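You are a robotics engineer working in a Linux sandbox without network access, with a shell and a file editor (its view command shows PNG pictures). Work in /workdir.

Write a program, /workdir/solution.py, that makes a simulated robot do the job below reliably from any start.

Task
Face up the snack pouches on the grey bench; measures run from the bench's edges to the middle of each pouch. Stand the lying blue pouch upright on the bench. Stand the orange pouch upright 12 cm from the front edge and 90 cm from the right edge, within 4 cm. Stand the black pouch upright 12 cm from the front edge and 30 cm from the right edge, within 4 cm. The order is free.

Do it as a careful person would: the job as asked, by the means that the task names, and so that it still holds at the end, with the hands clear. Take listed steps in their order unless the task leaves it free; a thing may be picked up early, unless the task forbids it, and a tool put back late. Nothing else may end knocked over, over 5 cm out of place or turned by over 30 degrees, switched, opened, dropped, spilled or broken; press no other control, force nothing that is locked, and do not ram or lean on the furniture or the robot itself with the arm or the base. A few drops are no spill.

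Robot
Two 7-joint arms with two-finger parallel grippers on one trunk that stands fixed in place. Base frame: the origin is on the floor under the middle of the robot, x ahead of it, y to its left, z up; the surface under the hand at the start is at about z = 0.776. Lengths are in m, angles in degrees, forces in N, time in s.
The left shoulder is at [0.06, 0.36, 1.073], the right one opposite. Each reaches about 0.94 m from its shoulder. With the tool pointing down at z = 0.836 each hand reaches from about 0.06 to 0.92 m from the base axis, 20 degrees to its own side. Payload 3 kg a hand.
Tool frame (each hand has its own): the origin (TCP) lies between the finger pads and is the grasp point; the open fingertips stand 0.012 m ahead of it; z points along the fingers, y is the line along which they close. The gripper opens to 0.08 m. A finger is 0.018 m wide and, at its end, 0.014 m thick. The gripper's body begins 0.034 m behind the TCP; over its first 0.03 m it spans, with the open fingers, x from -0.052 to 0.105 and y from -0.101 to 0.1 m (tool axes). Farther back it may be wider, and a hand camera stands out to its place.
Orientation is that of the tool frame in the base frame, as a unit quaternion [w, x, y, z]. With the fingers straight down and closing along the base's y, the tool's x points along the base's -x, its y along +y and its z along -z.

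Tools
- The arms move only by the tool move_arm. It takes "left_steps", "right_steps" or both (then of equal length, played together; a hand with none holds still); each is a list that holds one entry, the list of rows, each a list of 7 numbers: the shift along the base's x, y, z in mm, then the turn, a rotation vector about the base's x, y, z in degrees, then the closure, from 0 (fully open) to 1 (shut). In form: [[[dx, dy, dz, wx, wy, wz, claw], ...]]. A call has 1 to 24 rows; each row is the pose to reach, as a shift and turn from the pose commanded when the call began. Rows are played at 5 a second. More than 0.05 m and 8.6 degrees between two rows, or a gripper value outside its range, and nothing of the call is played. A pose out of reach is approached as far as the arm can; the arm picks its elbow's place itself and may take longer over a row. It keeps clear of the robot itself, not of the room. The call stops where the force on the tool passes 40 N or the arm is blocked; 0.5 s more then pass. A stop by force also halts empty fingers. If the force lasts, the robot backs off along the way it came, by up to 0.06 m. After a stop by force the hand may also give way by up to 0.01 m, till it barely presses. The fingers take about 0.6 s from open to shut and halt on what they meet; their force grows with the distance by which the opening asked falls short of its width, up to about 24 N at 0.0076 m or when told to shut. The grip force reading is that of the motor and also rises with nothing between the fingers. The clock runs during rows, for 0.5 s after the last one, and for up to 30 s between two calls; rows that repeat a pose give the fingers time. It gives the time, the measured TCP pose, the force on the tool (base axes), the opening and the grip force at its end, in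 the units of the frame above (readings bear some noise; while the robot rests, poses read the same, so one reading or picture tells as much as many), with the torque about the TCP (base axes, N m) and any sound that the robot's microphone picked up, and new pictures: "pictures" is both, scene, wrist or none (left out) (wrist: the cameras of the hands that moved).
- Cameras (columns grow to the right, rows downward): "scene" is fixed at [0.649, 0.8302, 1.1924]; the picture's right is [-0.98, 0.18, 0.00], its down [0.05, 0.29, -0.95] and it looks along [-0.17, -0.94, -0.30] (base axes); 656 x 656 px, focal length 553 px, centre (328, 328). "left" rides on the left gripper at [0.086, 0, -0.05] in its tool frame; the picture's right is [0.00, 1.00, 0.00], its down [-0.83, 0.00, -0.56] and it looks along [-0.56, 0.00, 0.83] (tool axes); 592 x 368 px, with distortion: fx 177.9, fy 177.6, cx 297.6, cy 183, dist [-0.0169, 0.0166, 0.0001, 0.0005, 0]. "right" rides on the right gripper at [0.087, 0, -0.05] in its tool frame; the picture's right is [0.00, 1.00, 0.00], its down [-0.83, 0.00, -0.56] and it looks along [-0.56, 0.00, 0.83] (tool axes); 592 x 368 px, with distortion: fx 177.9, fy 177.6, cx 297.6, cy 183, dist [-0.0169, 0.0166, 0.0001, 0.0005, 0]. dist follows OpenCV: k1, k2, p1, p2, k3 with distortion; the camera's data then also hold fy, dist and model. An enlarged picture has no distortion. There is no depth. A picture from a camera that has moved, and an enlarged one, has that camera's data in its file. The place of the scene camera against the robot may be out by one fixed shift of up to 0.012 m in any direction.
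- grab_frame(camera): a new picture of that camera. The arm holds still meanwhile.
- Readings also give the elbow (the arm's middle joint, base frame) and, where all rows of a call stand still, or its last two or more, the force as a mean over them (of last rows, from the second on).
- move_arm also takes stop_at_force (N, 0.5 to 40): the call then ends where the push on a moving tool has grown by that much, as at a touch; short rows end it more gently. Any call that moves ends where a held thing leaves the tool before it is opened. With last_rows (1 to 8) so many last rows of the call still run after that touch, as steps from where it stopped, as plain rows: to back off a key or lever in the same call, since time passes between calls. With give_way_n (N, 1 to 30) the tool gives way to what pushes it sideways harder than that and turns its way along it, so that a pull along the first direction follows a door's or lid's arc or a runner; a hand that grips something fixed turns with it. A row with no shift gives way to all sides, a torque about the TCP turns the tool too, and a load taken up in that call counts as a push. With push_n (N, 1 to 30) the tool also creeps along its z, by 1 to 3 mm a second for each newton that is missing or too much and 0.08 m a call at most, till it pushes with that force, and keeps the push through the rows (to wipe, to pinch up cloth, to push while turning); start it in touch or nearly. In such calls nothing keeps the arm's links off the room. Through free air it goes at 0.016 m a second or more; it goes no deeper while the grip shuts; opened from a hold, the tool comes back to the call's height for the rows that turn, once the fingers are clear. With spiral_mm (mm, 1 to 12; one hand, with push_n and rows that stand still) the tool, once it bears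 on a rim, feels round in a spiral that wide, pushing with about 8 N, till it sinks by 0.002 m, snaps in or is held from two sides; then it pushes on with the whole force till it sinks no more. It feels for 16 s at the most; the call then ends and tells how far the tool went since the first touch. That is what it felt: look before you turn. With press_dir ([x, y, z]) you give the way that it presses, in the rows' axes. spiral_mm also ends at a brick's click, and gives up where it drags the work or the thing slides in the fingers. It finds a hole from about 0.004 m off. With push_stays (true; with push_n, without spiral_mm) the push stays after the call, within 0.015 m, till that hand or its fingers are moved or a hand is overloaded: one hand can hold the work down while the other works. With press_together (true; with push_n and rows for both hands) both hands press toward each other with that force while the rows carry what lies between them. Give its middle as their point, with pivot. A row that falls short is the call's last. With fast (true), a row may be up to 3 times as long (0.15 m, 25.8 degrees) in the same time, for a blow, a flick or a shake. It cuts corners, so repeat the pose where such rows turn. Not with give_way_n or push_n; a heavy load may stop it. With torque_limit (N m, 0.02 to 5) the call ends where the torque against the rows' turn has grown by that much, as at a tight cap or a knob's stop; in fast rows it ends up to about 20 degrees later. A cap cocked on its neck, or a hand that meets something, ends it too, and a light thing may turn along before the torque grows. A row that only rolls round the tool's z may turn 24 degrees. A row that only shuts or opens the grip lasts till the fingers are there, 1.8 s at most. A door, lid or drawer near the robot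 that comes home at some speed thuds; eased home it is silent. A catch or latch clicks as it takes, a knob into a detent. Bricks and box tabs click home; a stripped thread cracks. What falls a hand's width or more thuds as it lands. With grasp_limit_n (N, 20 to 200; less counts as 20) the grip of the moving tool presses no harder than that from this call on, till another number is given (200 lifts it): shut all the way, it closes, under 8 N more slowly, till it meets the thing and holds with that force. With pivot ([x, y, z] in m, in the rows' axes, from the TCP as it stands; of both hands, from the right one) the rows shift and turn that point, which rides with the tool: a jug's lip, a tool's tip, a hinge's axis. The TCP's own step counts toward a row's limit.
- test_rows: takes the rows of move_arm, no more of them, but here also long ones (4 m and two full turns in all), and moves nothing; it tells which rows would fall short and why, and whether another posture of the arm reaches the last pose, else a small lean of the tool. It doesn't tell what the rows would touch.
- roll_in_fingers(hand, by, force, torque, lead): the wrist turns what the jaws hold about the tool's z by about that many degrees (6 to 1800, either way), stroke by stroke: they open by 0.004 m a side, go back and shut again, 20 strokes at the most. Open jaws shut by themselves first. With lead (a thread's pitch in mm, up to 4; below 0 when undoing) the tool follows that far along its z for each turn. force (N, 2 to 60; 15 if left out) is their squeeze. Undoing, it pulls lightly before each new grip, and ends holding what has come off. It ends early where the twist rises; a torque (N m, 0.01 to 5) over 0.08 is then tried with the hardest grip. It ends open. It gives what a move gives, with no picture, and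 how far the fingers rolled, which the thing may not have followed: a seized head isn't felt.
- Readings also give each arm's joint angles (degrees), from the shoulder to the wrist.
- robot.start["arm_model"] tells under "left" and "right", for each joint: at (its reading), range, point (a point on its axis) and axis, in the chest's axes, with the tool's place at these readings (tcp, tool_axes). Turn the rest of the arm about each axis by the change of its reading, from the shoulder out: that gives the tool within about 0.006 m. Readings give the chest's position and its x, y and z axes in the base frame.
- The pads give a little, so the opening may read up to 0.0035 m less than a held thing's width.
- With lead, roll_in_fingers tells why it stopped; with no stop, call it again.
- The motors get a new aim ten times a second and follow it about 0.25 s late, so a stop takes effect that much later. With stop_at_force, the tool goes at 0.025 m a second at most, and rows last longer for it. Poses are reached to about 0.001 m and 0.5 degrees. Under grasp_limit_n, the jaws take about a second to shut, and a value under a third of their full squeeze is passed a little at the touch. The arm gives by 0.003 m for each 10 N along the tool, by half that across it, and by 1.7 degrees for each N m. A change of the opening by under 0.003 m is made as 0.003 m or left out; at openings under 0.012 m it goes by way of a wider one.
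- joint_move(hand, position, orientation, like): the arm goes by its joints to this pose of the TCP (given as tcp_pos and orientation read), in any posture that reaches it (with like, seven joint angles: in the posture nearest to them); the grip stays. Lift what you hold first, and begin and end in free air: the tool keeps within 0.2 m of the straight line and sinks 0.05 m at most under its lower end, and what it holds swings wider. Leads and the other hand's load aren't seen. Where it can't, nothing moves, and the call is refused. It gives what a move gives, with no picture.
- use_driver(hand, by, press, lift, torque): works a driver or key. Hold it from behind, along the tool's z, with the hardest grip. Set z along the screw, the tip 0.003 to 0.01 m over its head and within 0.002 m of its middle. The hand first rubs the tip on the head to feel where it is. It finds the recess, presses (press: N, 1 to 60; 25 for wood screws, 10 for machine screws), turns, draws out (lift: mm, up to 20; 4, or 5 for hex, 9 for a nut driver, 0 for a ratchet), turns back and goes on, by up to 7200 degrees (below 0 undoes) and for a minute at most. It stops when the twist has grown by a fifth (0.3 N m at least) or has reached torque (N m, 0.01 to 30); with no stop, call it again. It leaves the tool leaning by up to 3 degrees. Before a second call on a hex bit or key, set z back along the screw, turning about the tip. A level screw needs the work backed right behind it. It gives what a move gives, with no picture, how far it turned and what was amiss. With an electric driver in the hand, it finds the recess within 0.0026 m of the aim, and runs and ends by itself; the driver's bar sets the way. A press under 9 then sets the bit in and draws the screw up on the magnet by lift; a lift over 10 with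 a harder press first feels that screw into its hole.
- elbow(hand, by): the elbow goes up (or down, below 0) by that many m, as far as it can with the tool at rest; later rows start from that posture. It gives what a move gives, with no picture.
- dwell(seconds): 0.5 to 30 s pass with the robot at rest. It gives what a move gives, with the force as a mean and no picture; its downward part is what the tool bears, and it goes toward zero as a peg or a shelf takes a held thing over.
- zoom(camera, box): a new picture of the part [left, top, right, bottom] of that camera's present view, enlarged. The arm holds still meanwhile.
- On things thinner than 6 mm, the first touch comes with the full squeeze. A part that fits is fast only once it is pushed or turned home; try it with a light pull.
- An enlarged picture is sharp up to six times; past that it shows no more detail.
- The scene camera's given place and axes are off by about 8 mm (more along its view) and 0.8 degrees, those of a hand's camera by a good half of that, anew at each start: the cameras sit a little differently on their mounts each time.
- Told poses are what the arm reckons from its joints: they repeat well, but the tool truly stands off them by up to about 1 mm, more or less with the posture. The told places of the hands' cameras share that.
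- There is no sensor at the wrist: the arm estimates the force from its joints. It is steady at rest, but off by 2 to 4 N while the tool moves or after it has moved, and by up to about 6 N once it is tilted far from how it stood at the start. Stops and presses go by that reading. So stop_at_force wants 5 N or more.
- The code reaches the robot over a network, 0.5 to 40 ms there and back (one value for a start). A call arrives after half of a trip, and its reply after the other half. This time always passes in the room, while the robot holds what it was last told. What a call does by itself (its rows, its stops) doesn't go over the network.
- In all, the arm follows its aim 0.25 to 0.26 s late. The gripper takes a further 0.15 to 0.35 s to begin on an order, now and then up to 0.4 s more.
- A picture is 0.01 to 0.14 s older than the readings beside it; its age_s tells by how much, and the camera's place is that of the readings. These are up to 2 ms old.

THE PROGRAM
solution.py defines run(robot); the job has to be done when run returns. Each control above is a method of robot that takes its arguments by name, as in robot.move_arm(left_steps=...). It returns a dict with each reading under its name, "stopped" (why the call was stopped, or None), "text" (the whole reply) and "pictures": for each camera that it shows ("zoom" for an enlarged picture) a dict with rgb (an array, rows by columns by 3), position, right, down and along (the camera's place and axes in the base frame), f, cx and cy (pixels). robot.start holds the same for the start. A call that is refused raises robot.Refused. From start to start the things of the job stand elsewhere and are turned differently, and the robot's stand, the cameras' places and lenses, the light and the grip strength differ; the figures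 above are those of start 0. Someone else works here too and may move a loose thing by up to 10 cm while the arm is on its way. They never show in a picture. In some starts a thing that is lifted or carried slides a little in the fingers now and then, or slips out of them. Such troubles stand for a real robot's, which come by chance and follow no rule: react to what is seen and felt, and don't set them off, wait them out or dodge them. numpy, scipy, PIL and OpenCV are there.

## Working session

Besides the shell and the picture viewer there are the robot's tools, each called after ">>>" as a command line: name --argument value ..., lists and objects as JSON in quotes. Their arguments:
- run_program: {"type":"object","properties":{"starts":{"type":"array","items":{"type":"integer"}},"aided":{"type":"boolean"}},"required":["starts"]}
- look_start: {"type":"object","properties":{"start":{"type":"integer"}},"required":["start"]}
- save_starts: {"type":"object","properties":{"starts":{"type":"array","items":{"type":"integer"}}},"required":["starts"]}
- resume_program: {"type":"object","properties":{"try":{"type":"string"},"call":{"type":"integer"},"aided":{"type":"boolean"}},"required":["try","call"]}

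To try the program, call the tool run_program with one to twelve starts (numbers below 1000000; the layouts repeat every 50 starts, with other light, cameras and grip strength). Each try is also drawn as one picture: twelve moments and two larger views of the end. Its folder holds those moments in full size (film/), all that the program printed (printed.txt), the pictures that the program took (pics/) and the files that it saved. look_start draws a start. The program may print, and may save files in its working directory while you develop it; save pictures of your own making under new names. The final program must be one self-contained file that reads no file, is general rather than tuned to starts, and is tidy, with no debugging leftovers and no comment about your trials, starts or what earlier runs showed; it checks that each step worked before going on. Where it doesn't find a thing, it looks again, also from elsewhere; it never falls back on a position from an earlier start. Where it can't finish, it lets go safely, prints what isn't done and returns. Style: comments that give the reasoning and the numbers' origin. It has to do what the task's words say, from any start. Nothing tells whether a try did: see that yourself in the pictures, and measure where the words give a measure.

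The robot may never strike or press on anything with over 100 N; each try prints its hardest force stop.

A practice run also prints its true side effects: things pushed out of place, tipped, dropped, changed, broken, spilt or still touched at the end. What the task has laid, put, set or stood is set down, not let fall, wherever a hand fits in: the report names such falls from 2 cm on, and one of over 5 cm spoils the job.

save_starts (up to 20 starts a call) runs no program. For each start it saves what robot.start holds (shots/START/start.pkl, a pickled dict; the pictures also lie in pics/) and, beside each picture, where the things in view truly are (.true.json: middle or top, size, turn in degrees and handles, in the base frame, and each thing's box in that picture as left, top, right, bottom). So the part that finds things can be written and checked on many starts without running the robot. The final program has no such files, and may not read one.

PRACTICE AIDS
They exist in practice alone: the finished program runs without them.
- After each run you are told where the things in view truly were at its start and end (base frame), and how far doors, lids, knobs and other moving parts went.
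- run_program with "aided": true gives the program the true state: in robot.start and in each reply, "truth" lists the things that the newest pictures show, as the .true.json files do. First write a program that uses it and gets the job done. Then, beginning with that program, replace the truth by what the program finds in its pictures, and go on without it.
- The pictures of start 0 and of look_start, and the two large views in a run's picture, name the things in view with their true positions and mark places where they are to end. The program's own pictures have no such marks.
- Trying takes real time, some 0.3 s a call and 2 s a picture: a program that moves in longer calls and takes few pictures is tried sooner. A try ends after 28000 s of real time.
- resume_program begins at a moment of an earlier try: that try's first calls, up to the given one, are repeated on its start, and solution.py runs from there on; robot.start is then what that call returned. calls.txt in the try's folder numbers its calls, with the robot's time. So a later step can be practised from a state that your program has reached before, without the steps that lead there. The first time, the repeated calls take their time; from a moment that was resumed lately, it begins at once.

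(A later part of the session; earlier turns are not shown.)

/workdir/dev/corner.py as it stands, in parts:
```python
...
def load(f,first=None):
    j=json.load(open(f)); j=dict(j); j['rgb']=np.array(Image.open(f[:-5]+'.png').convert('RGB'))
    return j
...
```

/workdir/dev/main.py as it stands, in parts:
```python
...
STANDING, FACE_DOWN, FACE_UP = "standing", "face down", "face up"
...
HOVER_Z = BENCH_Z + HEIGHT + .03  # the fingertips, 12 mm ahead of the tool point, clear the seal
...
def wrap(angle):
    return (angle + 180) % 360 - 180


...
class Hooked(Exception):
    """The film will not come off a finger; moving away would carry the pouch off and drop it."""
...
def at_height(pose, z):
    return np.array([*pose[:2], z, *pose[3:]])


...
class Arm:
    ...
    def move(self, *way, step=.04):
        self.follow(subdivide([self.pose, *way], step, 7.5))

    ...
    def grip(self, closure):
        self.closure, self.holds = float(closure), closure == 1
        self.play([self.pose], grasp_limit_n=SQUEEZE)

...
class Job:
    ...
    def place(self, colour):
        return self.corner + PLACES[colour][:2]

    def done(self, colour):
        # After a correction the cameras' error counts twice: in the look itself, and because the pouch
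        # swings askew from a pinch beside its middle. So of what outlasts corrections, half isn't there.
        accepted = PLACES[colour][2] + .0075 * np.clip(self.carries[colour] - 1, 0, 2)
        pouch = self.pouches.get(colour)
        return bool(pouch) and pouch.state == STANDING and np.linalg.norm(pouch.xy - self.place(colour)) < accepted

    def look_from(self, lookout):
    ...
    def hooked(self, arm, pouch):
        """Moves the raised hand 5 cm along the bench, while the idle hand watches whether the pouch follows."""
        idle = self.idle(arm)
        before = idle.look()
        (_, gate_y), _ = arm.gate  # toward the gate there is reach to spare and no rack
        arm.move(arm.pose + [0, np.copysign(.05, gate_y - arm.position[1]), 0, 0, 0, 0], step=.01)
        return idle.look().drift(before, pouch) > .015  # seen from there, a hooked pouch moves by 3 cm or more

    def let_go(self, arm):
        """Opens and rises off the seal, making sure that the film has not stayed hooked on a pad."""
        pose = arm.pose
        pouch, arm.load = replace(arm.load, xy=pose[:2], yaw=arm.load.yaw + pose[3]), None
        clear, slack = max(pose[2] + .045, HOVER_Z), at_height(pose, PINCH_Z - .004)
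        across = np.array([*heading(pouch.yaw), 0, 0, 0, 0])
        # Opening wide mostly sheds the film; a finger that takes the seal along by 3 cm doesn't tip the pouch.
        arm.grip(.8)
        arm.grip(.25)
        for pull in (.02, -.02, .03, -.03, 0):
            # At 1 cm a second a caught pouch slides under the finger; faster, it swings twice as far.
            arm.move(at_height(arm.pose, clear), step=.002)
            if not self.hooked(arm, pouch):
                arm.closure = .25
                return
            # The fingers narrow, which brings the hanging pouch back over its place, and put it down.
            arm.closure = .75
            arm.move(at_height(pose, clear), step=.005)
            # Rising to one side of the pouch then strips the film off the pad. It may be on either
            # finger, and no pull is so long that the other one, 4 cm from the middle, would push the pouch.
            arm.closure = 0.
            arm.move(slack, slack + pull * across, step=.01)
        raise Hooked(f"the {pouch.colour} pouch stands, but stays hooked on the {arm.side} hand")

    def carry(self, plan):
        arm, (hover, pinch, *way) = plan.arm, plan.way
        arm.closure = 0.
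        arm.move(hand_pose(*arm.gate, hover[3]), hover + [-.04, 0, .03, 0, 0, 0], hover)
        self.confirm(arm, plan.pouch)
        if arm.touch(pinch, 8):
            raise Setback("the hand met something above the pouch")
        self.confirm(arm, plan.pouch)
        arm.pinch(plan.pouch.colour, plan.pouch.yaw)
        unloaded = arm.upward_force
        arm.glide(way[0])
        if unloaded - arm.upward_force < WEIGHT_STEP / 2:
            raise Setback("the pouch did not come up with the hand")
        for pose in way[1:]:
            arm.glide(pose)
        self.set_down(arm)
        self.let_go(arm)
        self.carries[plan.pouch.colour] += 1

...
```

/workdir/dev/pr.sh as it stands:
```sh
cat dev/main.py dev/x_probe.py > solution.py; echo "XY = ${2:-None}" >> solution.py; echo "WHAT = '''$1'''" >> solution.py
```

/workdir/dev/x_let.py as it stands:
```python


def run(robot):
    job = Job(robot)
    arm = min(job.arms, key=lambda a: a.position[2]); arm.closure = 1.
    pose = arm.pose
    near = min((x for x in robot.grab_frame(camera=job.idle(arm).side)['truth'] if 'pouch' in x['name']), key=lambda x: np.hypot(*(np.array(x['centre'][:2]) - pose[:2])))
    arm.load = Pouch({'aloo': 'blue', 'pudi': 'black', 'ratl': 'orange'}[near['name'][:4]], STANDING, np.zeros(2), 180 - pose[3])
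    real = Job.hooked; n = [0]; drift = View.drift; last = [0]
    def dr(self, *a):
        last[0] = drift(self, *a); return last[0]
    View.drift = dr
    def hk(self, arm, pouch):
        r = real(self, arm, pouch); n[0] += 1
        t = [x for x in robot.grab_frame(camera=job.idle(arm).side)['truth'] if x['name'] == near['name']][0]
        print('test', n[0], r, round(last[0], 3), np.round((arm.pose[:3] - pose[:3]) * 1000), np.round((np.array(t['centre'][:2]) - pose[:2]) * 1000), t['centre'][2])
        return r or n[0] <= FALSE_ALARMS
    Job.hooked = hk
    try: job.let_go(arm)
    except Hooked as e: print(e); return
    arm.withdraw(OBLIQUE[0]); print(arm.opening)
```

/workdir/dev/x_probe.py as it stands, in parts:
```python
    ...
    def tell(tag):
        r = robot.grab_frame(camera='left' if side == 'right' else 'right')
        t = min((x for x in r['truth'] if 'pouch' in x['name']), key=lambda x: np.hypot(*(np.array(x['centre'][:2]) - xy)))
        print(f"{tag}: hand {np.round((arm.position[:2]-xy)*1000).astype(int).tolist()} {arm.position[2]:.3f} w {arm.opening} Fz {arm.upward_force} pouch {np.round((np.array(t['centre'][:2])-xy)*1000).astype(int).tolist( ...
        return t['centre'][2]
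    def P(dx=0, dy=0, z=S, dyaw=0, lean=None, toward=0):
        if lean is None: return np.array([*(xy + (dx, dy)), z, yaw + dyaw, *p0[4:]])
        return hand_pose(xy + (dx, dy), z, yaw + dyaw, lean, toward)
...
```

```bash
cd /workdir; python3 - <<'EOF'
from PIL import Image
o=Image.new('RGB',(1500,520))
for i in range(5):
    o.paste(Image.open(f'runs/074_start44/s{i}.png').resize((300,300)),(300*i,0))
    o.paste(Image.open(f'runs/074_start44/w{i}.png').crop((150,120,450,340)),(300*i,300))
o.save('/tmp/h44b.png')
EOF
```

```text
(no output)
```

View /tmp/h44b.png

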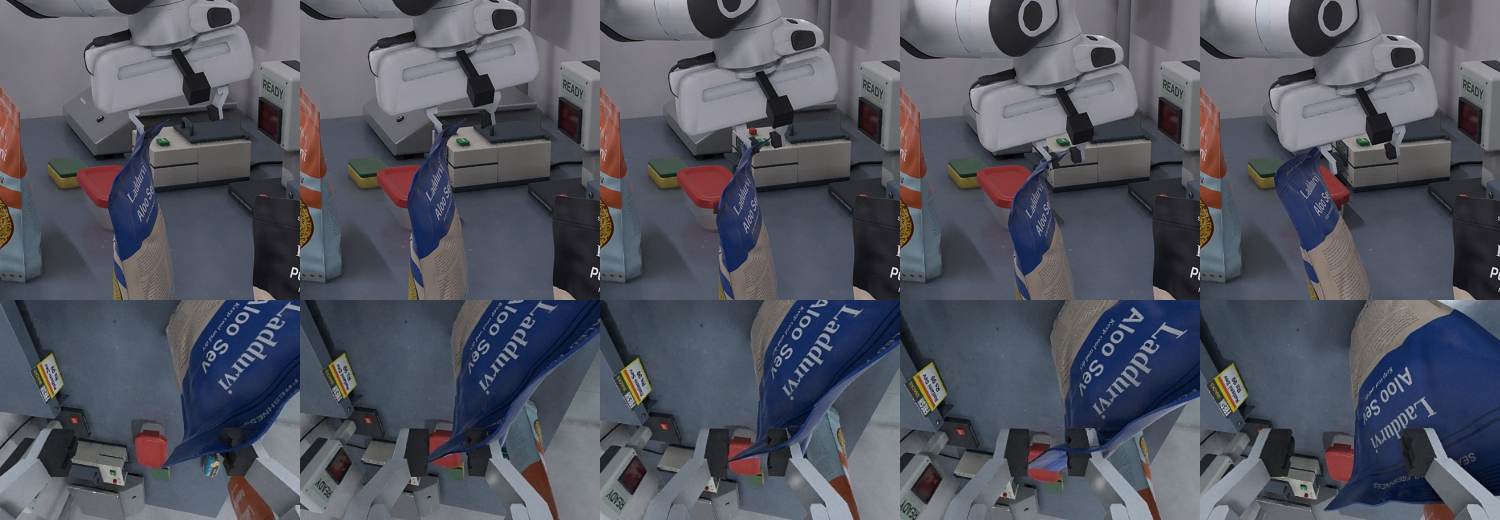

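```bash
cd /workdir; python3 - <<'EOF'
s=open('dev/main.py').read()
a=s.index("    def let_go(self"); b=s.index("    def carry(self")
new='''    def let_go(self, arm):
        """Opens and rises off the seal, making sure that the film has not stayed hooked on a pad."""
        pose = arm.pose
        pouch, arm.load = replace(arm.load, xy=pose[:2], yaw=arm.load.yaw + pose[3]), None
        clear = at_height(pose, max(pose[2] + .045, HOVER_Z))
        arm.grip(.8)
        # Opening wide mostly sheds the film; a finger that takes the seal along by 3 cm doesn't tip the
        # pouch. Rising at 1 cm a second lets a caught pouch slide under that finger. Rising at 5 strips
        # the film off more surely, but swings the pouch twice as far, so it is kept for a second try.
        for closure, step in ((.25, .002), (.25, .01), (0, .01), (0, .01), (0, .01)):
            arm.grip(closure)
            arm.move(clear, step=step)
            if not self.hooked(arm, pouch):
                arm.closure = .25
                return
            # Narrowed, the fingers stand the hanging pouch back on its place.
            arm.closure = .75
            arm.move(clear, pose, step=.004)
        arm.grip(.25)
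        raise Hooked(f"the {pouch.colour} pouch stands, but stays hooked on the {arm.side} hand")

'''
s=s[:a]+new+s[b:]
old="""        return bool(pouch) and pouch.state == STANDING and np.linalg.norm(pouch.xy - self.place(colour)) < accepted
"""
new="""        return (pouch is not None and pouch.state == STANDING and abs(wrap(pouch.yaw - 180)) < 30
                and np.linalg.norm(pouch.xy - self.place(colour)) < accepted)
"""
assert old in s; s=s.replace(old,new)
open('dev/main.py','w').write(s)
EOF
awk 'length>120' dev/main.py
bash dev/pr.sh "
clear=P(z=1.097); pose=P(z=1.052)
for closure, step in ((.25, .01), (0, .01), (0, .01), (0, .01)):
    arm.closure=.75; mv(clear,pose,step=.004); gr(closure); mv(clear,step=step); mv(P(dy=-.05,z=1.097)); 
    robot.dwell(seconds=1)
    if tell('end')<.92: break
" "(.665,.053)"; grep -h "standing" runs/0[56]*/events.txt | grep "find blue" | awk '{print $7}' | sort -n | uniq -c | tr '\n' ' '
```

```text
      1 -180       6 -179       5 -177       7 -176       1 -174       2 -173       1 -171       1 164       1 166       2 169       2 170       3 174       2 176       7 177       9 179       4 180 
```

>>> resume_program --try "067_start44" --call 87 --aided true

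```text
start 44: the program ran to its end; ended at 168 s after 12 calls; force stops 0; side effects: none; picture: runs/075_start44/film.png
truly, at the start (base frame, m): aloo sev pouch middle [0.599, 0.03, 0.814], turned -90.0 degrees; ratlami sev pouch middle [0.747, 0.277, 0.917], turned -180.0 degrees; pudina mix pouch middle [0.766, -0.2, 0.917], turned 131.0 degrees; lid middle [0.725, 0.515, 0.835], turned -88.0 degrees; food box middle [0.725, 0.515, 0.806], turned -88.0 degrees; vanilla round pack middle [0.52, 0.6, 0.798], turned -90.0 degrees
truly, at the end (base frame, m): aloo sev pouch middle [0.468, 0.16, 0.8]; filling bench top [0.8, 0.31, 0.776], turned -90.0 degrees; ratlami sev pouch middle [0.52, 0.374, 0.917]; pudina mix pouch middle [0.766, -0.2, 0.917], turned 131.0 degrees
[ 6.840e-01  3.000e-03  1.097e+00  8.878e+01 -9.735e+00 -1.040e-01]
start: hand [19, -50] 1.097 w 0.0798 Fz -4.2 pouch [-37, -61] z 0.941 top 1.095
mv: hand [1, 0] 1.052 w 0.0203 Fz -0.6 pouch [-33, -3] z 0.919 top 1.056
grip: hand [1, 0] 1.052 w 0.0603 Fz -0.3 pouch [-64, 34] z 0.912 top 1.049
mv: hand [0, -1] 1.097 w 0.0603 Fz -1.5 pouch [-197, 107] z 0.8 top 0.848
mv: hand [0, -50] 1.097 w 0.0603 Fz 0.8 pouch [-197, 107] z 0.8 top 0.848
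end: hand [0, -50] 1.097 w 0.0603 Fz 0.8 pouch [-197, 107] z 0.8 top 0.848
```

>>> resume_program --try "067_start44" --call 80 --aided true

```text
start 44: the program ran to its end; ended at 152 s after 12 calls; force stops 0; side effects: none; picture: runs/076_start44/film.png
truly, at the start (base frame, m): aloo sev pouch middle [0.599, 0.03, 0.814], turned -90.0 degrees; ratlami sev pouch middle [0.747, 0.277, 0.917], turned -180.0 degrees; pudina mix pouch middle [0.766, -0.2, 0.917], turned 131.0 degrees; lid middle [0.725, 0.515, 0.835], turned -88.0 degrees; food box middle [0.725, 0.515, 0.806], turned -88.0 degrees; vanilla round pack middle [0.52, 0.6, 0.798], turned -90.0 degrees
truly, at the end (base frame, m): aloo sev pouch middle [0.64, 0.083, 0.916]; filling bench top [0.8, 0.31, 0.776], turned -90.0 degrees; ratlami sev pouch middle [0.52, 0.374, 0.917]; pudina mix pouch middle [0.766, -0.2, 0.917], turned 131.0 degrees
[ 6.4500e-01  3.0000e-03  1.0970e+00  8.8535e+01 -1.0391e+01  1.9200e-01]
start: hand [-20, -50] 1.097 w 0.0798 Fz -4.4 pouch [-76, -60] z 0.937 top 1.095
mv: hand [0, 1] 1.053 w 0.02 Fz 0.4 pouch [-30, -3] z 0.919 top 1.061
grip: hand [0, 0] 1.052 w 0.0601 Fz 0.3 pouch [-20, 31] z 0.917 top 1.06
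mv: hand [0, -1] 1.098 w 0.0601 Fz -0.1 pouch [-25, 30] z 0.916 top 1.056
mv: hand [0, -49] 1.097 w 0.0601 Fz 0.7 pouch [-26, 30] z 0.916 top 1.056
end: hand [0, -49] 1.097 w 0.0601 Fz 0.7 pouch [-25, 30] z 0.916 top 1.056
```

>>> resume_program --try "067_start44" --call 73 --aided true

```text
start 44: the program ran to its end; ended at 137 s after 12 calls; force stops 0; side effects: none; picture: runs/077_start44/film.png
truly, at the start (base frame, m): aloo sev pouch middle [0.599, 0.03, 0.814], turned -90.0 degrees; ratlami sev pouch middle [0.747, 0.277, 0.917], turned -180.0 degrees; pudina mix pouch middle [0.766, -0.2, 0.917], turned 131.0 degrees; lid middle [0.725, 0.515, 0.835], turned -88.0 degrees; food box middle [0.725, 0.515, 0.806], turned -88.0 degrees; vanilla round pack middle [0.52, 0.6, 0.798], turned -90.0 degrees
truly, at the end (base frame, m): aloo sev pouch middle [0.609, 0.002, 0.916]; filling bench top [0.8, 0.31, 0.776], turned -90.0 degrees; ratlami sev pouch middle [0.52, 0.374, 0.917]; pudina mix pouch middle [0.766, -0.2, 0.917], turned 131.0 degrees
[ 6.6400e-01  4.0000e-03  1.0950e+00  8.8535e+01 -1.0387e+01 -1.3300e-01]
start: hand [-1, -49] 1.095 w 0.0601 Fz -4.8 pouch [-46, -55] z 0.928 top 1.092
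mv: hand [-1, -1] 1.051 w 0.0198 Fz 1.0 pouch [-56, -51] z 0.916 top 1.057
grip: hand [-1, -1] 1.051 w 0.0598 Fz 1.1 pouch [-56, -51] z 0.916 top 1.057
mv: hand [1, 0] 1.098 w 0.0598 Fz -0.7 pouch [-56, -51] z 0.916 top 1.057
mv: hand [0, -49] 1.097 w 0.0598 Fz -0.1 pouch [-56, -51] z 0.916 top 1.057
end: hand [0, -49] 1.097 w 0.0598 Fz -0.1 pouch [-56, -51] z 0.916 top 1.057
```

```bash
cd /workdir; cat > dev/rs.sh <<'EOF'
bash dev/pr.sh "
arm.closure=.25; arm.move(P(z=max(p0[2]+.045,HOVER_Z)), step=$1); tell('up'); robot.dwell(seconds=1); tell('end')
"
EOF
bash dev/rs.sh .0022
```

```text
(no output)
```

>>> resume_program --try "067_start44" --call 69 --aided true

```text
start 44: the program ran to its end; ended at 124 s after 5 calls; force stops 0; side effects: none; picture: runs/078_start44/film.png
truly, at the start (base frame, m): aloo sev pouch middle [0.599, 0.03, 0.814], turned -90.0 degrees; ratlami sev pouch middle [0.747, 0.277, 0.917], turned -180.0 degrees; pudina mix pouch middle [0.766, -0.2, 0.917], turned 131.0 degrees; lid middle [0.725, 0.515, 0.835], turned -88.0 degrees; food box middle [0.725, 0.515, 0.806], turned -88.0 degrees; vanilla round pack middle [0.52, 0.6, 0.798], turned -90.0 degrees
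truly, at the end (base frame, m): aloo sev pouch middle [0.653, 0.056, 0.916]; filling bench top [0.8, 0.31, 0.776], turned -90.0 degrees; ratlami sev pouch middle [0.52, 0.374, 0.917]; pudina mix pouch middle [0.766, -0.2, 0.917], turned 131.0 degrees
[ 6.6500e-01  5.3000e-02  1.0520e+00  8.8617e+01 -1.0221e+01  3.9000e-02]
start: hand [0, 0] 1.052 w 0.0601 Fz 0.4 pouch [-22, 3] z 0.915 top 1.051
up: hand [-1, 0] 1.096 w 0.0601 Fz -1.7 pouch [-12, 3] z 0.916 top 1.057
end: hand [-1, 0] 1.096 w 0.0601 Fz -1.7 pouch [-12, 3] z 0.916 top 1.057
```

```bash
cd /workdir; bash dev/rs.sh .001
```

```text
(no output)
```

>>> resume_program --try "067_start44" --call 69 --aided true

```text
start 44: the program ran to its end; ended at 129 s after 6 calls; force stops 0; side effects: none; picture: runs/079_start44/film.png
truly, at the start (base frame, m): aloo sev pouch middle [0.599, 0.03, 0.814], turned -90.0 degrees; ratlami sev pouch middle [0.747, 0.277, 0.917], turned -180.0 degrees; pudina mix pouch middle [0.766, -0.2, 0.917], turned 131.0 degrees; lid middle [0.725, 0.515, 0.835], turned -88.0 degrees; food box middle [0.725, 0.515, 0.806], turned -88.0 degrees; vanilla round pack middle [0.52, 0.6, 0.798], turned -90.0 degrees
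truly, at the end (base frame, m): aloo sev pouch middle [0.656, 0.056, 0.916]; filling bench top [0.8, 0.31, 0.776], turned -90.0 degrees; ratlami sev pouch middle [0.52, 0.374, 0.917]; pudina mix pouch middle [0.766, -0.2, 0.917], turned 131.0 degrees
[ 6.6500e-01  5.3000e-02  1.0520e+00  8.8617e+01 -1.0221e+01  3.9000e-02]
start: hand [0, 0] 1.052 w 0.0601 Fz 0.4 pouch [-22, 3] z 0.915 top 1.052
up: hand [0, 0] 1.097 w 0.0601 Fz 0.0 pouch [-9, 3] z 0.916 top 1.057
end: hand [0, 0] 1.097 w 0.0601 Fz 0.0 pouch [-9, 3] z 0.916 top 1.057
```

```bash
cd /workdir; bash dev/rs.sh .0007
```

```text
(no output)
```

>>> resume_program --try "067_start44" --call 69 --aided true

```text
start 44: the program ran to its end; ended at 134 s after 7 calls; force stops 0; side effects: none; picture: runs/080_start44/film.png
truly, at the start (base frame, m): aloo sev pouch middle [0.599, 0.03, 0.814], turned -90.0 degrees; ratlami sev pouch middle [0.747, 0.277, 0.917], turned -180.0 degrees; pudina mix pouch middle [0.766, -0.2, 0.917], turned 131.0 degrees; lid middle [0.725, 0.515, 0.835], turned -88.0 degrees; food box middle [0.725, 0.515, 0.806], turned -88.0 degrees; vanilla round pack middle [0.52, 0.6, 0.798], turned -90.0 degrees
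truly, at the end (base frame, m): aloo sev pouch middle [0.656, 0.056, 0.916]; filling bench top [0.8, 0.31, 0.776], turned -90.0 degrees; ratlami sev pouch middle [0.52, 0.374, 0.917]; pudina mix pouch middle [0.766, -0.2, 0.917], turned 131.0 degrees
[ 6.6500e-01  5.3000e-02  1.0520e+00  8.8617e+01 -1.0221e+01  3.9000e-02]
start: hand [0, 0] 1.052 w 0.0601 Fz 0.4 pouch [-21, 3] z 0.915 top 1.051
up: hand [0, 0] 1.096 w 0.0601 Fz 0.4 pouch [-9, 3] z 0.916 top 1.057
end: hand [0, 0] 1.096 w 0.0601 Fz 0.4 pouch [-9, 3] z 0.916 top 1.057
```

```bash
cd /workdir; cat > dev/rs.sh <<'EOF'
bash dev/pr.sh "
arm.grip(.25); arm.move(P(z=max(p0[2]+.045,HOVER_Z)), step=$1); tell('up'); robot.dwell(seconds=1); tell('end')
"
EOF
bash dev/rs.sh .002
```

```text
(no output)
```

>>> resume_program --try "067_start44" --call 68 --aided true

```text
start 44: the program ran to its end; ended at 124 s after 6 calls; force stops 0; side effects: none; picture: runs/081_start44/film.png
truly, at the start (base frame, m): aloo sev pouch middle [0.599, 0.03, 0.814], turned -90.0 degrees; ratlami sev pouch middle [0.747, 0.277, 0.917], turned -180.0 degrees; pudina mix pouch middle [0.766, -0.2, 0.917], turned 131.0 degrees; lid middle [0.725, 0.515, 0.835], turned -88.0 degrees; food box middle [0.725, 0.515, 0.806], turned -88.0 degrees; vanilla round pack middle [0.52, 0.6, 0.798], turned -90.0 degrees
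truly, at the end (base frame, m): aloo sev pouch middle [0.65, 0.055, 0.916]; filling bench top [0.8, 0.31, 0.776], turned -90.0 degrees; ratlami sev pouch middle [0.52, 0.374, 0.917]; pudina mix pouch middle [0.766, -0.2, 0.917], turned 131.0 degrees
[ 6.6500e-01  5.3000e-02  1.0520e+00  8.8455e+01 -1.0059e+01  2.7000e-02]
start: hand [0, 0] 1.052 w 0.0159 Fz -0.1 pouch [-14, 3] z 0.917 top 1.056
up: hand [-1, 0] 1.096 w 0.0601 Fz -0.9 pouch [-15, 2] z 0.916 top 1.057
end: hand [-1, 0] 1.096 w 0.0601 Fz -0.9 pouch [-15, 2] z 0.916 top 1.057
```

```bash
cd /workdir; bash dev/rs.sh .001
```

```text
(no output)
```

>>> resume_program --try "067_start44" --call 68 --aided true

```text
start 44: the program ran to its end; ended at 129 s after 7 calls; force stops 0; side effects: none; picture: runs/082_start44/film.png
truly, at the start (base frame, m): aloo sev pouch middle [0.599, 0.03, 0.814], turned -90.0 degrees; ratlami sev pouch middle [0.747, 0.277, 0.917], turned -180.0 degrees; pudina mix pouch middle [0.766, -0.2, 0.917], turned 131.0 degrees; lid middle [0.725, 0.515, 0.835], turned -88.0 degrees; food box middle [0.725, 0.515, 0.806], turned -88.0 degrees; vanilla round pack middle [0.52, 0.6, 0.798], turned -90.0 degrees
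truly, at the end (base frame, m): aloo sev pouch middle [0.656, 0.056, 0.916]; filling bench top [0.8, 0.31, 0.776], turned -90.0 degrees; ratlami sev pouch middle [0.52, 0.374, 0.917]; pudina mix pouch middle [0.766, -0.2, 0.917], turned 131.0 degrees
[ 6.6500e-01  5.3000e-02  1.0520e+00  8.8455e+01 -1.0059e+01  2.7000e-02]
start: hand [0, 0] 1.052 w 0.0159 Fz -0.1 pouch [-14, 3] z 0.917 top 1.056
up: hand [0, 0] 1.097 w 0.0601 Fz 0.1 pouch [-9, 3] z 0.916 top 1.057
end: hand [0, 0] 1.097 w 0.0601 Fz 0.1 pouch [-9, 3] z 0.916 top 1.057
```

```bash
cd /workdir; bash dev/pr.sh "
clear=P(z=1.097); pose=P(z=1.052)
for closure in (.25, .25, 0):
    arm.closure=.75; mv(clear,pose,step=.004)
    for c in np.arange(.7,closure-.01,-.1): arm.grip(c)
    tell('open'); mv(clear,step=.001)
    if tell('end')<.92: break
    mv(P(dy=-.05,z=1.097))
" "(.665,.053)"
```

```text
(no output)
```

>>> resume_program --try "067_start44" --call 87 --aided true

```text
start 44: the program ran to its end; ended at 178 s after 14 calls; force stops 0; side effects: none; picture: runs/083_start44/film.png
truly, at the start (base frame, m): aloo sev pouch middle [0.599, 0.03, 0.814], turned -90.0 degrees; ratlami sev pouch middle [0.747, 0.277, 0.917], turned -180.0 degrees; pudina mix pouch middle [0.766, -0.2, 0.917], turned 131.0 degrees; lid middle [0.725, 0.515, 0.835], turned -88.0 degrees; food box middle [0.725, 0.515, 0.806], turned -88.0 degrees; vanilla round pack middle [0.52, 0.6, 0.798], turned -90.0 degrees
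truly, at the end (base frame, m): aloo sev pouch middle [0.637, 0.082, 0.916]; filling bench top [0.8, 0.31, 0.776], turned -90.0 degrees; ratlami sev pouch middle [0.52, 0.374, 0.917]; pudina mix pouch middle [0.766, -0.2, 0.917], turned 131.0 degrees
[ 6.840e-01  3.000e-03  1.097e+00  8.878e+01 -9.735e+00 -1.040e-01]
start: hand [19, -50] 1.097 w 0.0798 Fz -4.2 pouch [-37, -61] z 0.941 top 1.095
mv: hand [1, 0] 1.052 w 0.0203 Fz -0.6 pouch [-33, -3] z 0.919 top 1.056
open: hand [0, 0] 1.052 w 0.0564 Fz -0.8 pouch [-29, 29] z 0.916 top 1.056
mv: hand [0, 0] 1.098 w 0.0564 Fz 0.4 pouch [-28, 29] z 0.916 top 1.056
end: hand [0, 0] 1.098 w 0.0564 Fz 0.4 pouch [-28, 29] z 0.916 top 1.056
```

>>> resume_program --try "067_start44" --call 85 --aided true

```text
start 44: the program ran to its end; ended at 174 s after 13 calls; force stops 0; side effects: none; picture: runs/084_start44/film.png
truly, at the start (base frame, m): aloo sev pouch middle [0.599, 0.03, 0.814], turned -90.0 degrees; ratlami sev pouch middle [0.747, 0.277, 0.917], turned -180.0 degrees; pudina mix pouch middle [0.766, -0.2, 0.917], turned 131.0 degrees; lid middle [0.725, 0.515, 0.835], turned -88.0 degrees; food box middle [0.725, 0.515, 0.806], turned -88.0 degrees; vanilla round pack middle [0.52, 0.6, 0.798], turned -90.0 degrees
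truly, at the end (base frame, m): aloo sev pouch middle [0.637, 0.081, 0.916]; filling bench top [0.8, 0.31, 0.776], turned -90.0 degrees; ratlami sev pouch middle [0.52, 0.374, 0.917]; pudina mix pouch middle [0.766, -0.2, 0.917], turned 131.0 degrees
[ 6.840e-01  5.300e-02  1.097e+00  8.878e+01 -9.735e+00 -1.040e-01]
start: hand [19, 0] 1.097 w 0.0798 Fz -2.5 pouch [-36, -7] z 0.941 top 1.095
mv: hand [-1, 0] 1.053 w 0.0203 Fz 0.7 pouch [-33, -4] z 0.919 top 1.057
open: hand [-1, 0] 1.053 w 0.0564 Fz 1.2 pouch [-29, 28] z 0.916 top 1.056
mv: hand [0, 0] 1.097 w 0.0564 Fz -0.7 pouch [-28, 28] z 0.916 top 1.056
end: hand [0, 0] 1.097 w 0.0564 Fz -0.7 pouch [-28, 28] z 0.916 top 1.056
```

>>> resume_program --try "067_start44" --call 80 --aided true

```text
start 44: the program ran to its end; ended at 162 s after 14 calls; force stops 0; side effects: none; picture: runs/085_start44/film.png
truly, at the start (base frame, m): aloo sev pouch middle [0.599, 0.03, 0.814], turned -90.0 degrees; ratlami sev pouch middle [0.747, 0.277, 0.917], turned -180.0 degrees; pudina mix pouch middle [0.766, -0.2, 0.917], turned 131.0 degrees; lid middle [0.725, 0.515, 0.835], turned -88.0 degrees; food box middle [0.725, 0.515, 0.806], turned -88.0 degrees; vanilla round pack middle [0.52, 0.6, 0.798], turned -90.0 degrees
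truly, at the end (base frame, m): aloo sev pouch middle [0.64, 0.082, 0.916]; filling bench top [0.8, 0.31, 0.776], turned -90.0 degrees; ratlami sev pouch middle [0.52, 0.374, 0.917]; pudina mix pouch middle [0.766, -0.2, 0.917], turned 131.0 degrees
[ 6.4500e-01  3.0000e-03  1.0970e+00  8.8535e+01 -1.0391e+01  1.9200e-01]
start: hand [-20, -50] 1.097 w 0.0798 Fz -4.4 pouch [-76, -59] z 0.937 top 1.095
mv: hand [0, 0] 1.053 w 0.02 Fz 1.1 pouch [-30, -3] z 0.919 top 1.06
open: hand [0, 0] 1.052 w 0.0559 Fz 0.8 pouch [-25, 29] z 0.916 top 1.056
mv: hand [-1, 0] 1.097 w 0.0559 Fz 0.1 pouch [-25, 29] z 0.916 top 1.056
end: hand [-1, 0] 1.097 w 0.0559 Fz 0.1 pouch [-25, 29] z 0.916 top 1.056
```

```bash
cd /workdir; python3 - <<'EOF'
s=open('dev/main.py').read()
a=s.index("    def let_go(self"); b=s.index("    def carry(self")
new='''    def let_go(self, arm):
        """Opens and rises off the seal, making sure that the film has not stayed hooked on a pad."""
        pose = arm.pose
        pouch, arm.load = replace(arm.load, xy=pose[:2], yaw=arm.load.yaw + pose[3]), None
        clear = at_height(pose, max(pose[2] + .045, HOVER_Z))
        # A finger may take the seal along as it opens; by 3 cm and in small steps, that doesn't tip
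        # the pouch. Rising at 5 mm a second then gives the film time to creep off the pad before the
        # pouch lifts and swings. Opening wider and rising briskly are the last resorts.
        for widest, step in ((.25, .001), (.25, .001), (.05, .001), (.05, .01)):
            for closure in np.arange(.75, widest - .01, -.1):
                arm.grip(closure)
            arm.move(clear, step=step)
            if not self.hooked(arm, pouch):
                arm.closure = .25
                return
            # Narrowed, the fingers stand the hanging pouch back on its place.
            arm.closure = .75
            arm.move(clear, pose, step=.004)
        raise Hooked(f"the {pouch.colour} pouch stands, but stays hooked on the {arm.side} hand")

'''
s=s[:a]+new+s[b:]
open('dev/main.py','w').write(s)
EOF
awk 'length>120' dev/main.py; cat dev/main.py dev/x_let.py > solution.py; echo "FALSE_ALARMS = 0" >> solution.py
```

```text
(no output)
```

>>> resume_program --try "067_start44" --call 67 --aided true

```text
start 44: the program ran to its end; ended at 139 s after 14 calls; force stops 0; side effects: none; picture: runs/086_start44/film.png
truly, at the start (base frame, m): aloo sev pouch middle [0.599, 0.03, 0.814], turned -90.0 degrees; ratlami sev pouch middle [0.747, 0.277, 0.917], turned -180.0 degrees; pudina mix pouch middle [0.766, -0.2, 0.917], turned 131.0 degrees; lid middle [0.725, 0.515, 0.835], turned -88.0 degrees; food box middle [0.725, 0.515, 0.806], turned -88.0 degrees; vanilla round pack middle [0.52, 0.6, 0.798], turned -90.0 degrees
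truly, at the end (base frame, m): aloo sev pouch middle [0.656, 0.057, 0.916]; filling bench top [0.8, 0.31, 0.776], turned -90.0 degrees; ratlami sev pouch middle [0.52, 0.374, 0.917]; pudina mix pouch middle [0.766, -0.2, 0.917], turned 131.0 degrees
test 1 False 0.0 [ -1. -50.  46.] [-9.  3.] 0.916
0.0598
```

>>> resume_program --try "062_start82" --call 63 --aided true

```text
start 82: the program ran to its end; ended at 129 s after 14 calls; force stops 0; side effects: none; picture: runs/087_start82/film.png
truly, at the start (base frame, m): aloo sev pouch middle [0.599, 0.03, 0.814], turned -90.0 degrees; filling bench top [0.8, 0.31, 0.776], turned -90.0 degrees; ratlami sev pouch middle [0.796, 0.232, 0.917], turned 3.0 degrees; pudina mix pouch middle [0.777, -0.373, 0.917], turned 4.0 degrees; lid middle [0.725, 0.515, 0.835], turned -88.0 degrees; food box middle [0.725, 0.515, 0.806], turned -88.0 degrees
truly, at the end (base frame, m): aloo sev pouch middle [0.653, 0.06, 0.916]; filling bench top [0.8, 0.31, 0.776], turned -90.0 degrees; ratlami sev pouch middle [0.515, 0.363, 0.917]; pudina mix pouch middle [0.777, -0.373, 0.917], turned 4.0 degrees
test 1 False 0.0 [  0. -50.  45.] [-9. -0.] 0.916
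0.0601
```

>>> resume_program --try "039_start74" --call 72 --aided true

```text
start 74: the program ran to its end; ended at 208 s after 63 calls; force stops 0; side effects: pudina is still touched; picture: runs/088_start74/film.png
truly, at the start (base frame, m): aloo sev pouch middle [0.549, -0.02, 0.814], turned -90.0 degrees; filling bench top [0.75, 0.26, 0.776], turned -90.0 degrees; ratlami sev pouch middle [0.704, 0.23, 0.917], turned -163.0 degrees; pudina mix pouch middle [0.731, -0.317, 0.917], turned 69.0 degrees; lid middle [0.675, 0.465, 0.835], turned -88.0 degrees; food box middle [0.675, 0.465, 0.806], turned -88.0 degrees; vanilla round pack middle [0.47, 0.55, 0.798], turned -90.0 degrees
truly, at the end (base frame, m): aloo sev pouch middle [0.549, -0.02, 0.814], turned -90.0 degrees; filling bench top [0.75, 0.26, 0.776], turned -90.0 degrees; ratlami sev pouch middle [0.704, 0.23, 0.917], turned -163.0 degrees; pudina mix pouch middle [0.487, -0.286, 0.914]
test 1 True 0.048 [ 0. 50. 64.] [-35.  49.] 0.943
test 2 True 0.048 [-1. 51. 63.] [-34.  46.] 0.944
test 3 True 0.048 [-0. 50. 63.] [-45.  47.] 0.942
test 4 True 0.048 [ 1. 50. 62.] [-46.  46.] 0.941
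the black pouch stands, but stays hooked on the right hand
```

```bash
cd /workdir; cat dev/main.py dev/x_let.py > solution.py; echo "FALSE_ALARMS = 3" >> solution.py
```

```text
(no output)
```

>>> resume_program --try "028_start108" --call 118 --aided true

```text
start 108: the program ran to its end; ended at 289 s after 59 calls; force stops 0; side effects: none; picture: runs/089_start108/film.png
truly, at the start (base frame, m): aloo sev pouch middle [0.549, 0.03, 0.814], turned -90.0 degrees; filling bench top [0.75, 0.31, 0.776], turned -90.0 degrees; ratlami sev pouch middle [0.725, 0.265, 0.917], turned 172.0 degrees; pudina mix pouch middle [0.708, -0.386, 0.917], turned 161.0 degrees; lid middle [0.675, 0.515, 0.835], turned -88.0 degrees; food box middle [0.675, 0.515, 0.806], turned -88.0 degrees; vanilla round pack middle [0.47, 0.6, 0.798], turned -90.0 degrees
truly, at the end (base frame, m): aloo sev pouch middle [0.597, 0.056, 0.916]; filling bench top [0.75, 0.31, 0.776], turned -90.0 degrees; ratlami sev pouch middle [0.469, 0.372, 0.917]; pudina mix pouch middle [0.454, -0.225, 0.917]
truly, parts that move: scanner clear key slides from 0 (shut) to 3 (open) mm: -0 at the start, -0 to -0 on the way, -0 at the end; print key slides from 0 (shut) to 3 (open) mm: -0 at the start, -0 to -0 on the way, -0 at the end
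test 1 True 0.039 [ -1. -50.  46.] [-29. -41.] 0.941
test 2 False 0.0 [ -1. -49.  45.] [-13.  11.] 0.917
test 3 False 0.0 [  1. -50.  44.] [-13.  11.] 0.917
test 4 False 0.0 [ -0. -49.  45.] [-14.  11.] 0.917
0.0601
```

>>> resume_program --try "021_start24" --call 94 --aided true

```text
start 24: the program ran to its end; ended at 252 s after 59 calls; force stops 0; side effects: none; picture: runs/090_start24/film.png
truly, at the start (base frame, m): aloo sev pouch middle [0.549, -0.02, 0.814], turned -90.0 degrees; filling bench top [0.75, 0.26, 0.776], turned -90.0 degrees; ratlami sev pouch middle [0.704, 0.23, 0.917], turned -163.0 degrees; pudina mix pouch middle [0.731, -0.317, 0.917], turned 69.0 degrees; lid middle [0.675, 0.465, 0.835], turned -88.0 degrees; food box middle [0.675, 0.465, 0.806], turned -88.0 degrees; vanilla round pack middle [0.47, 0.55, 0.798], turned -90.0 degrees
truly, at the end (base frame, m): aloo sev pouch middle [0.606, 0.028, 0.916]; filling bench top [0.75, 0.26, 0.776], turned -90.0 degrees; ratlami sev pouch middle [0.474, 0.317, 0.917]; pudina mix pouch middle [0.464, -0.291, 0.917]
truly, parts that move: scanner clear key slides from 0 (shut) to 3 (open) mm: -0 at the start, -0 to -0 on the way, -0 at the end; print key slides from 0 (shut) to 3 (open) mm: -0 at the start, -0 to -0 on the way, -0 at the end
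test 1 False 0.0 [-1. 50. 45.] [-10. -10.] 0.917
test 2 False 0.0 [-1. 50. 45.] [-10. -10.] 0.917
test 3 False 0.0 [-0. 50. 45.] [-10. -10.] 0.917
test 4 False 0.0 [ 0. 50. 45.] [-10. -10.] 0.917
0.0596
```

```bash
cd /workdir; python3 - <<'EOF'
s=open('dev/main.py').read()
a=s.index("        # A finger may take the seal along as it opens"); b=s.index("            arm.move(clear, step=step)")
new='''        # Opening at one go mostly sheds the film; a finger that takes the seal along by 3 cm doesn't tip
        # the pouch. Rising at 5 mm a second gives the rest time to creep off before the pouch lifts.
        # One that has hung on a pad stands twisted and tips more easily, so the second try opens by
        # steps. Opening wider and rising briskly are the last resorts.
        for closures, step in (((.8, .25), .001), ((.65, .55, .45, .35, .25), .001), ((.25,), .001),
                               ((0,), .001), ((0,), .01)):
            for closure in closures:
                arm.grip(closure)
'''
s=s[:a]+new+s[b:]
open('dev/main.py','w').write(s)
EOF
awk 'length>120' dev/main.py; cat dev/main.py dev/x_let.py > solution.py; echo "FALSE_ALARMS = 0" >> solution.py; head -32 runs/088_start74/calls.txt | tr '\n' ';' | sed 's/ s move_arm/M/g; s/ s grab_frame/G/g'; sed -n 72,92p runs/088_start74/calls.txt | tr '\n' ';' | sed 's/ s move_arm/M/g; s/ s grab_frame/G/g'
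```

```text
1 2.5M;2 5.2M;3 5.2G;4 5.6G;5 7.1M;6 9.0M;7 9.0G;8 9.2G;9 11.2M;10 13.1M;11 13.1G;12 13.4G;13 19.2M;14 20.7M;15 20.7G;16 22.9M;17 28.2M;18 29.1M;19 29.1G;20 29.3G;21 34.1 s test_rows;22 38.6M;23 38.6G;24 42.0M;25 42.0G;26 44.2M;27 45.5M;28 50.2M;29 55.5M;30 57.6M;31 58.4M;32 59.1M;72 96.0M;73 96.0G;74 99.4M;75 100.3M;76 101.4M;77 102.5M;78 103.7M;79 104.8M;80 110.1M;81 115.4M;82 119.2M;83 119.2G;84 121.1M;85 121.1G;86 121.5G;87 126.8M;88 128.3M;89 129.1M;90 130.2M;91 131.1M;92 132.0M;
```

>>> resume_program --try "039_start74" --call 72 --aided true

```text
start 74: the program ran to its end; ended at 123 s after 11 calls; force stops 0; side effects: none; picture: runs/091_start74/film.png
truly, at the start (base frame, m): aloo sev pouch middle [0.549, -0.02, 0.814], turned -90.0 degrees; filling bench top [0.75, 0.26, 0.776], turned -90.0 degrees; ratlami sev pouch middle [0.704, 0.23, 0.917], turned -163.0 degrees; pudina mix pouch middle [0.731, -0.317, 0.917], turned 69.0 degrees; lid middle [0.675, 0.465, 0.835], turned -88.0 degrees; food box middle [0.675, 0.465, 0.806], turned -88.0 degrees; vanilla round pack middle [0.47, 0.55, 0.798], turned -90.0 degrees
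truly, at the end (base frame, m): aloo sev pouch middle [0.549, -0.02, 0.814], turned -90.0 degrees; filling bench top [0.75, 0.26, 0.776], turned -90.0 degrees; ratlami sev pouch middle [0.704, 0.23, 0.917], turned -163.0 degrees; pudina mix pouch middle [0.473, -0.281, 0.917]
test 1 False 0.0 [-0. 50. 64.] [-25.   4.] 0.917
0.0602
```

>>> resume_program --try "028_start108" --call 118 --aided true

```text
start 108: the program ran to its end; ended at 216 s after 10 calls; force stops 0; side effects: none; picture: runs/092_start108/film.png
truly, at the start (base frame, m): aloo sev pouch middle [0.549, 0.03, 0.814], turned -90.0 degrees; filling bench top [0.75, 0.31, 0.776], turned -90.0 degrees; ratlami sev pouch middle [0.725, 0.265, 0.917], turned 172.0 degrees; pudina mix pouch middle [0.708, -0.386, 0.917], turned 161.0 degrees; lid middle [0.675, 0.515, 0.835], turned -88.0 degrees; food box middle [0.675, 0.515, 0.806], turned -88.0 degrees; vanilla round pack middle [0.47, 0.6, 0.798], turned -90.0 degrees
truly, at the end (base frame, m): aloo sev pouch middle [0.597, 0.056, 0.916]; filling bench top [0.75, 0.31, 0.776], turned -90.0 degrees; ratlami sev pouch middle [0.469, 0.372, 0.917]; pudina mix pouch middle [0.433, -0.23, 0.917]
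test 1 False 0.0 [ -0. -50.  45.] [-34.   6.] 0.917
0.0603
```

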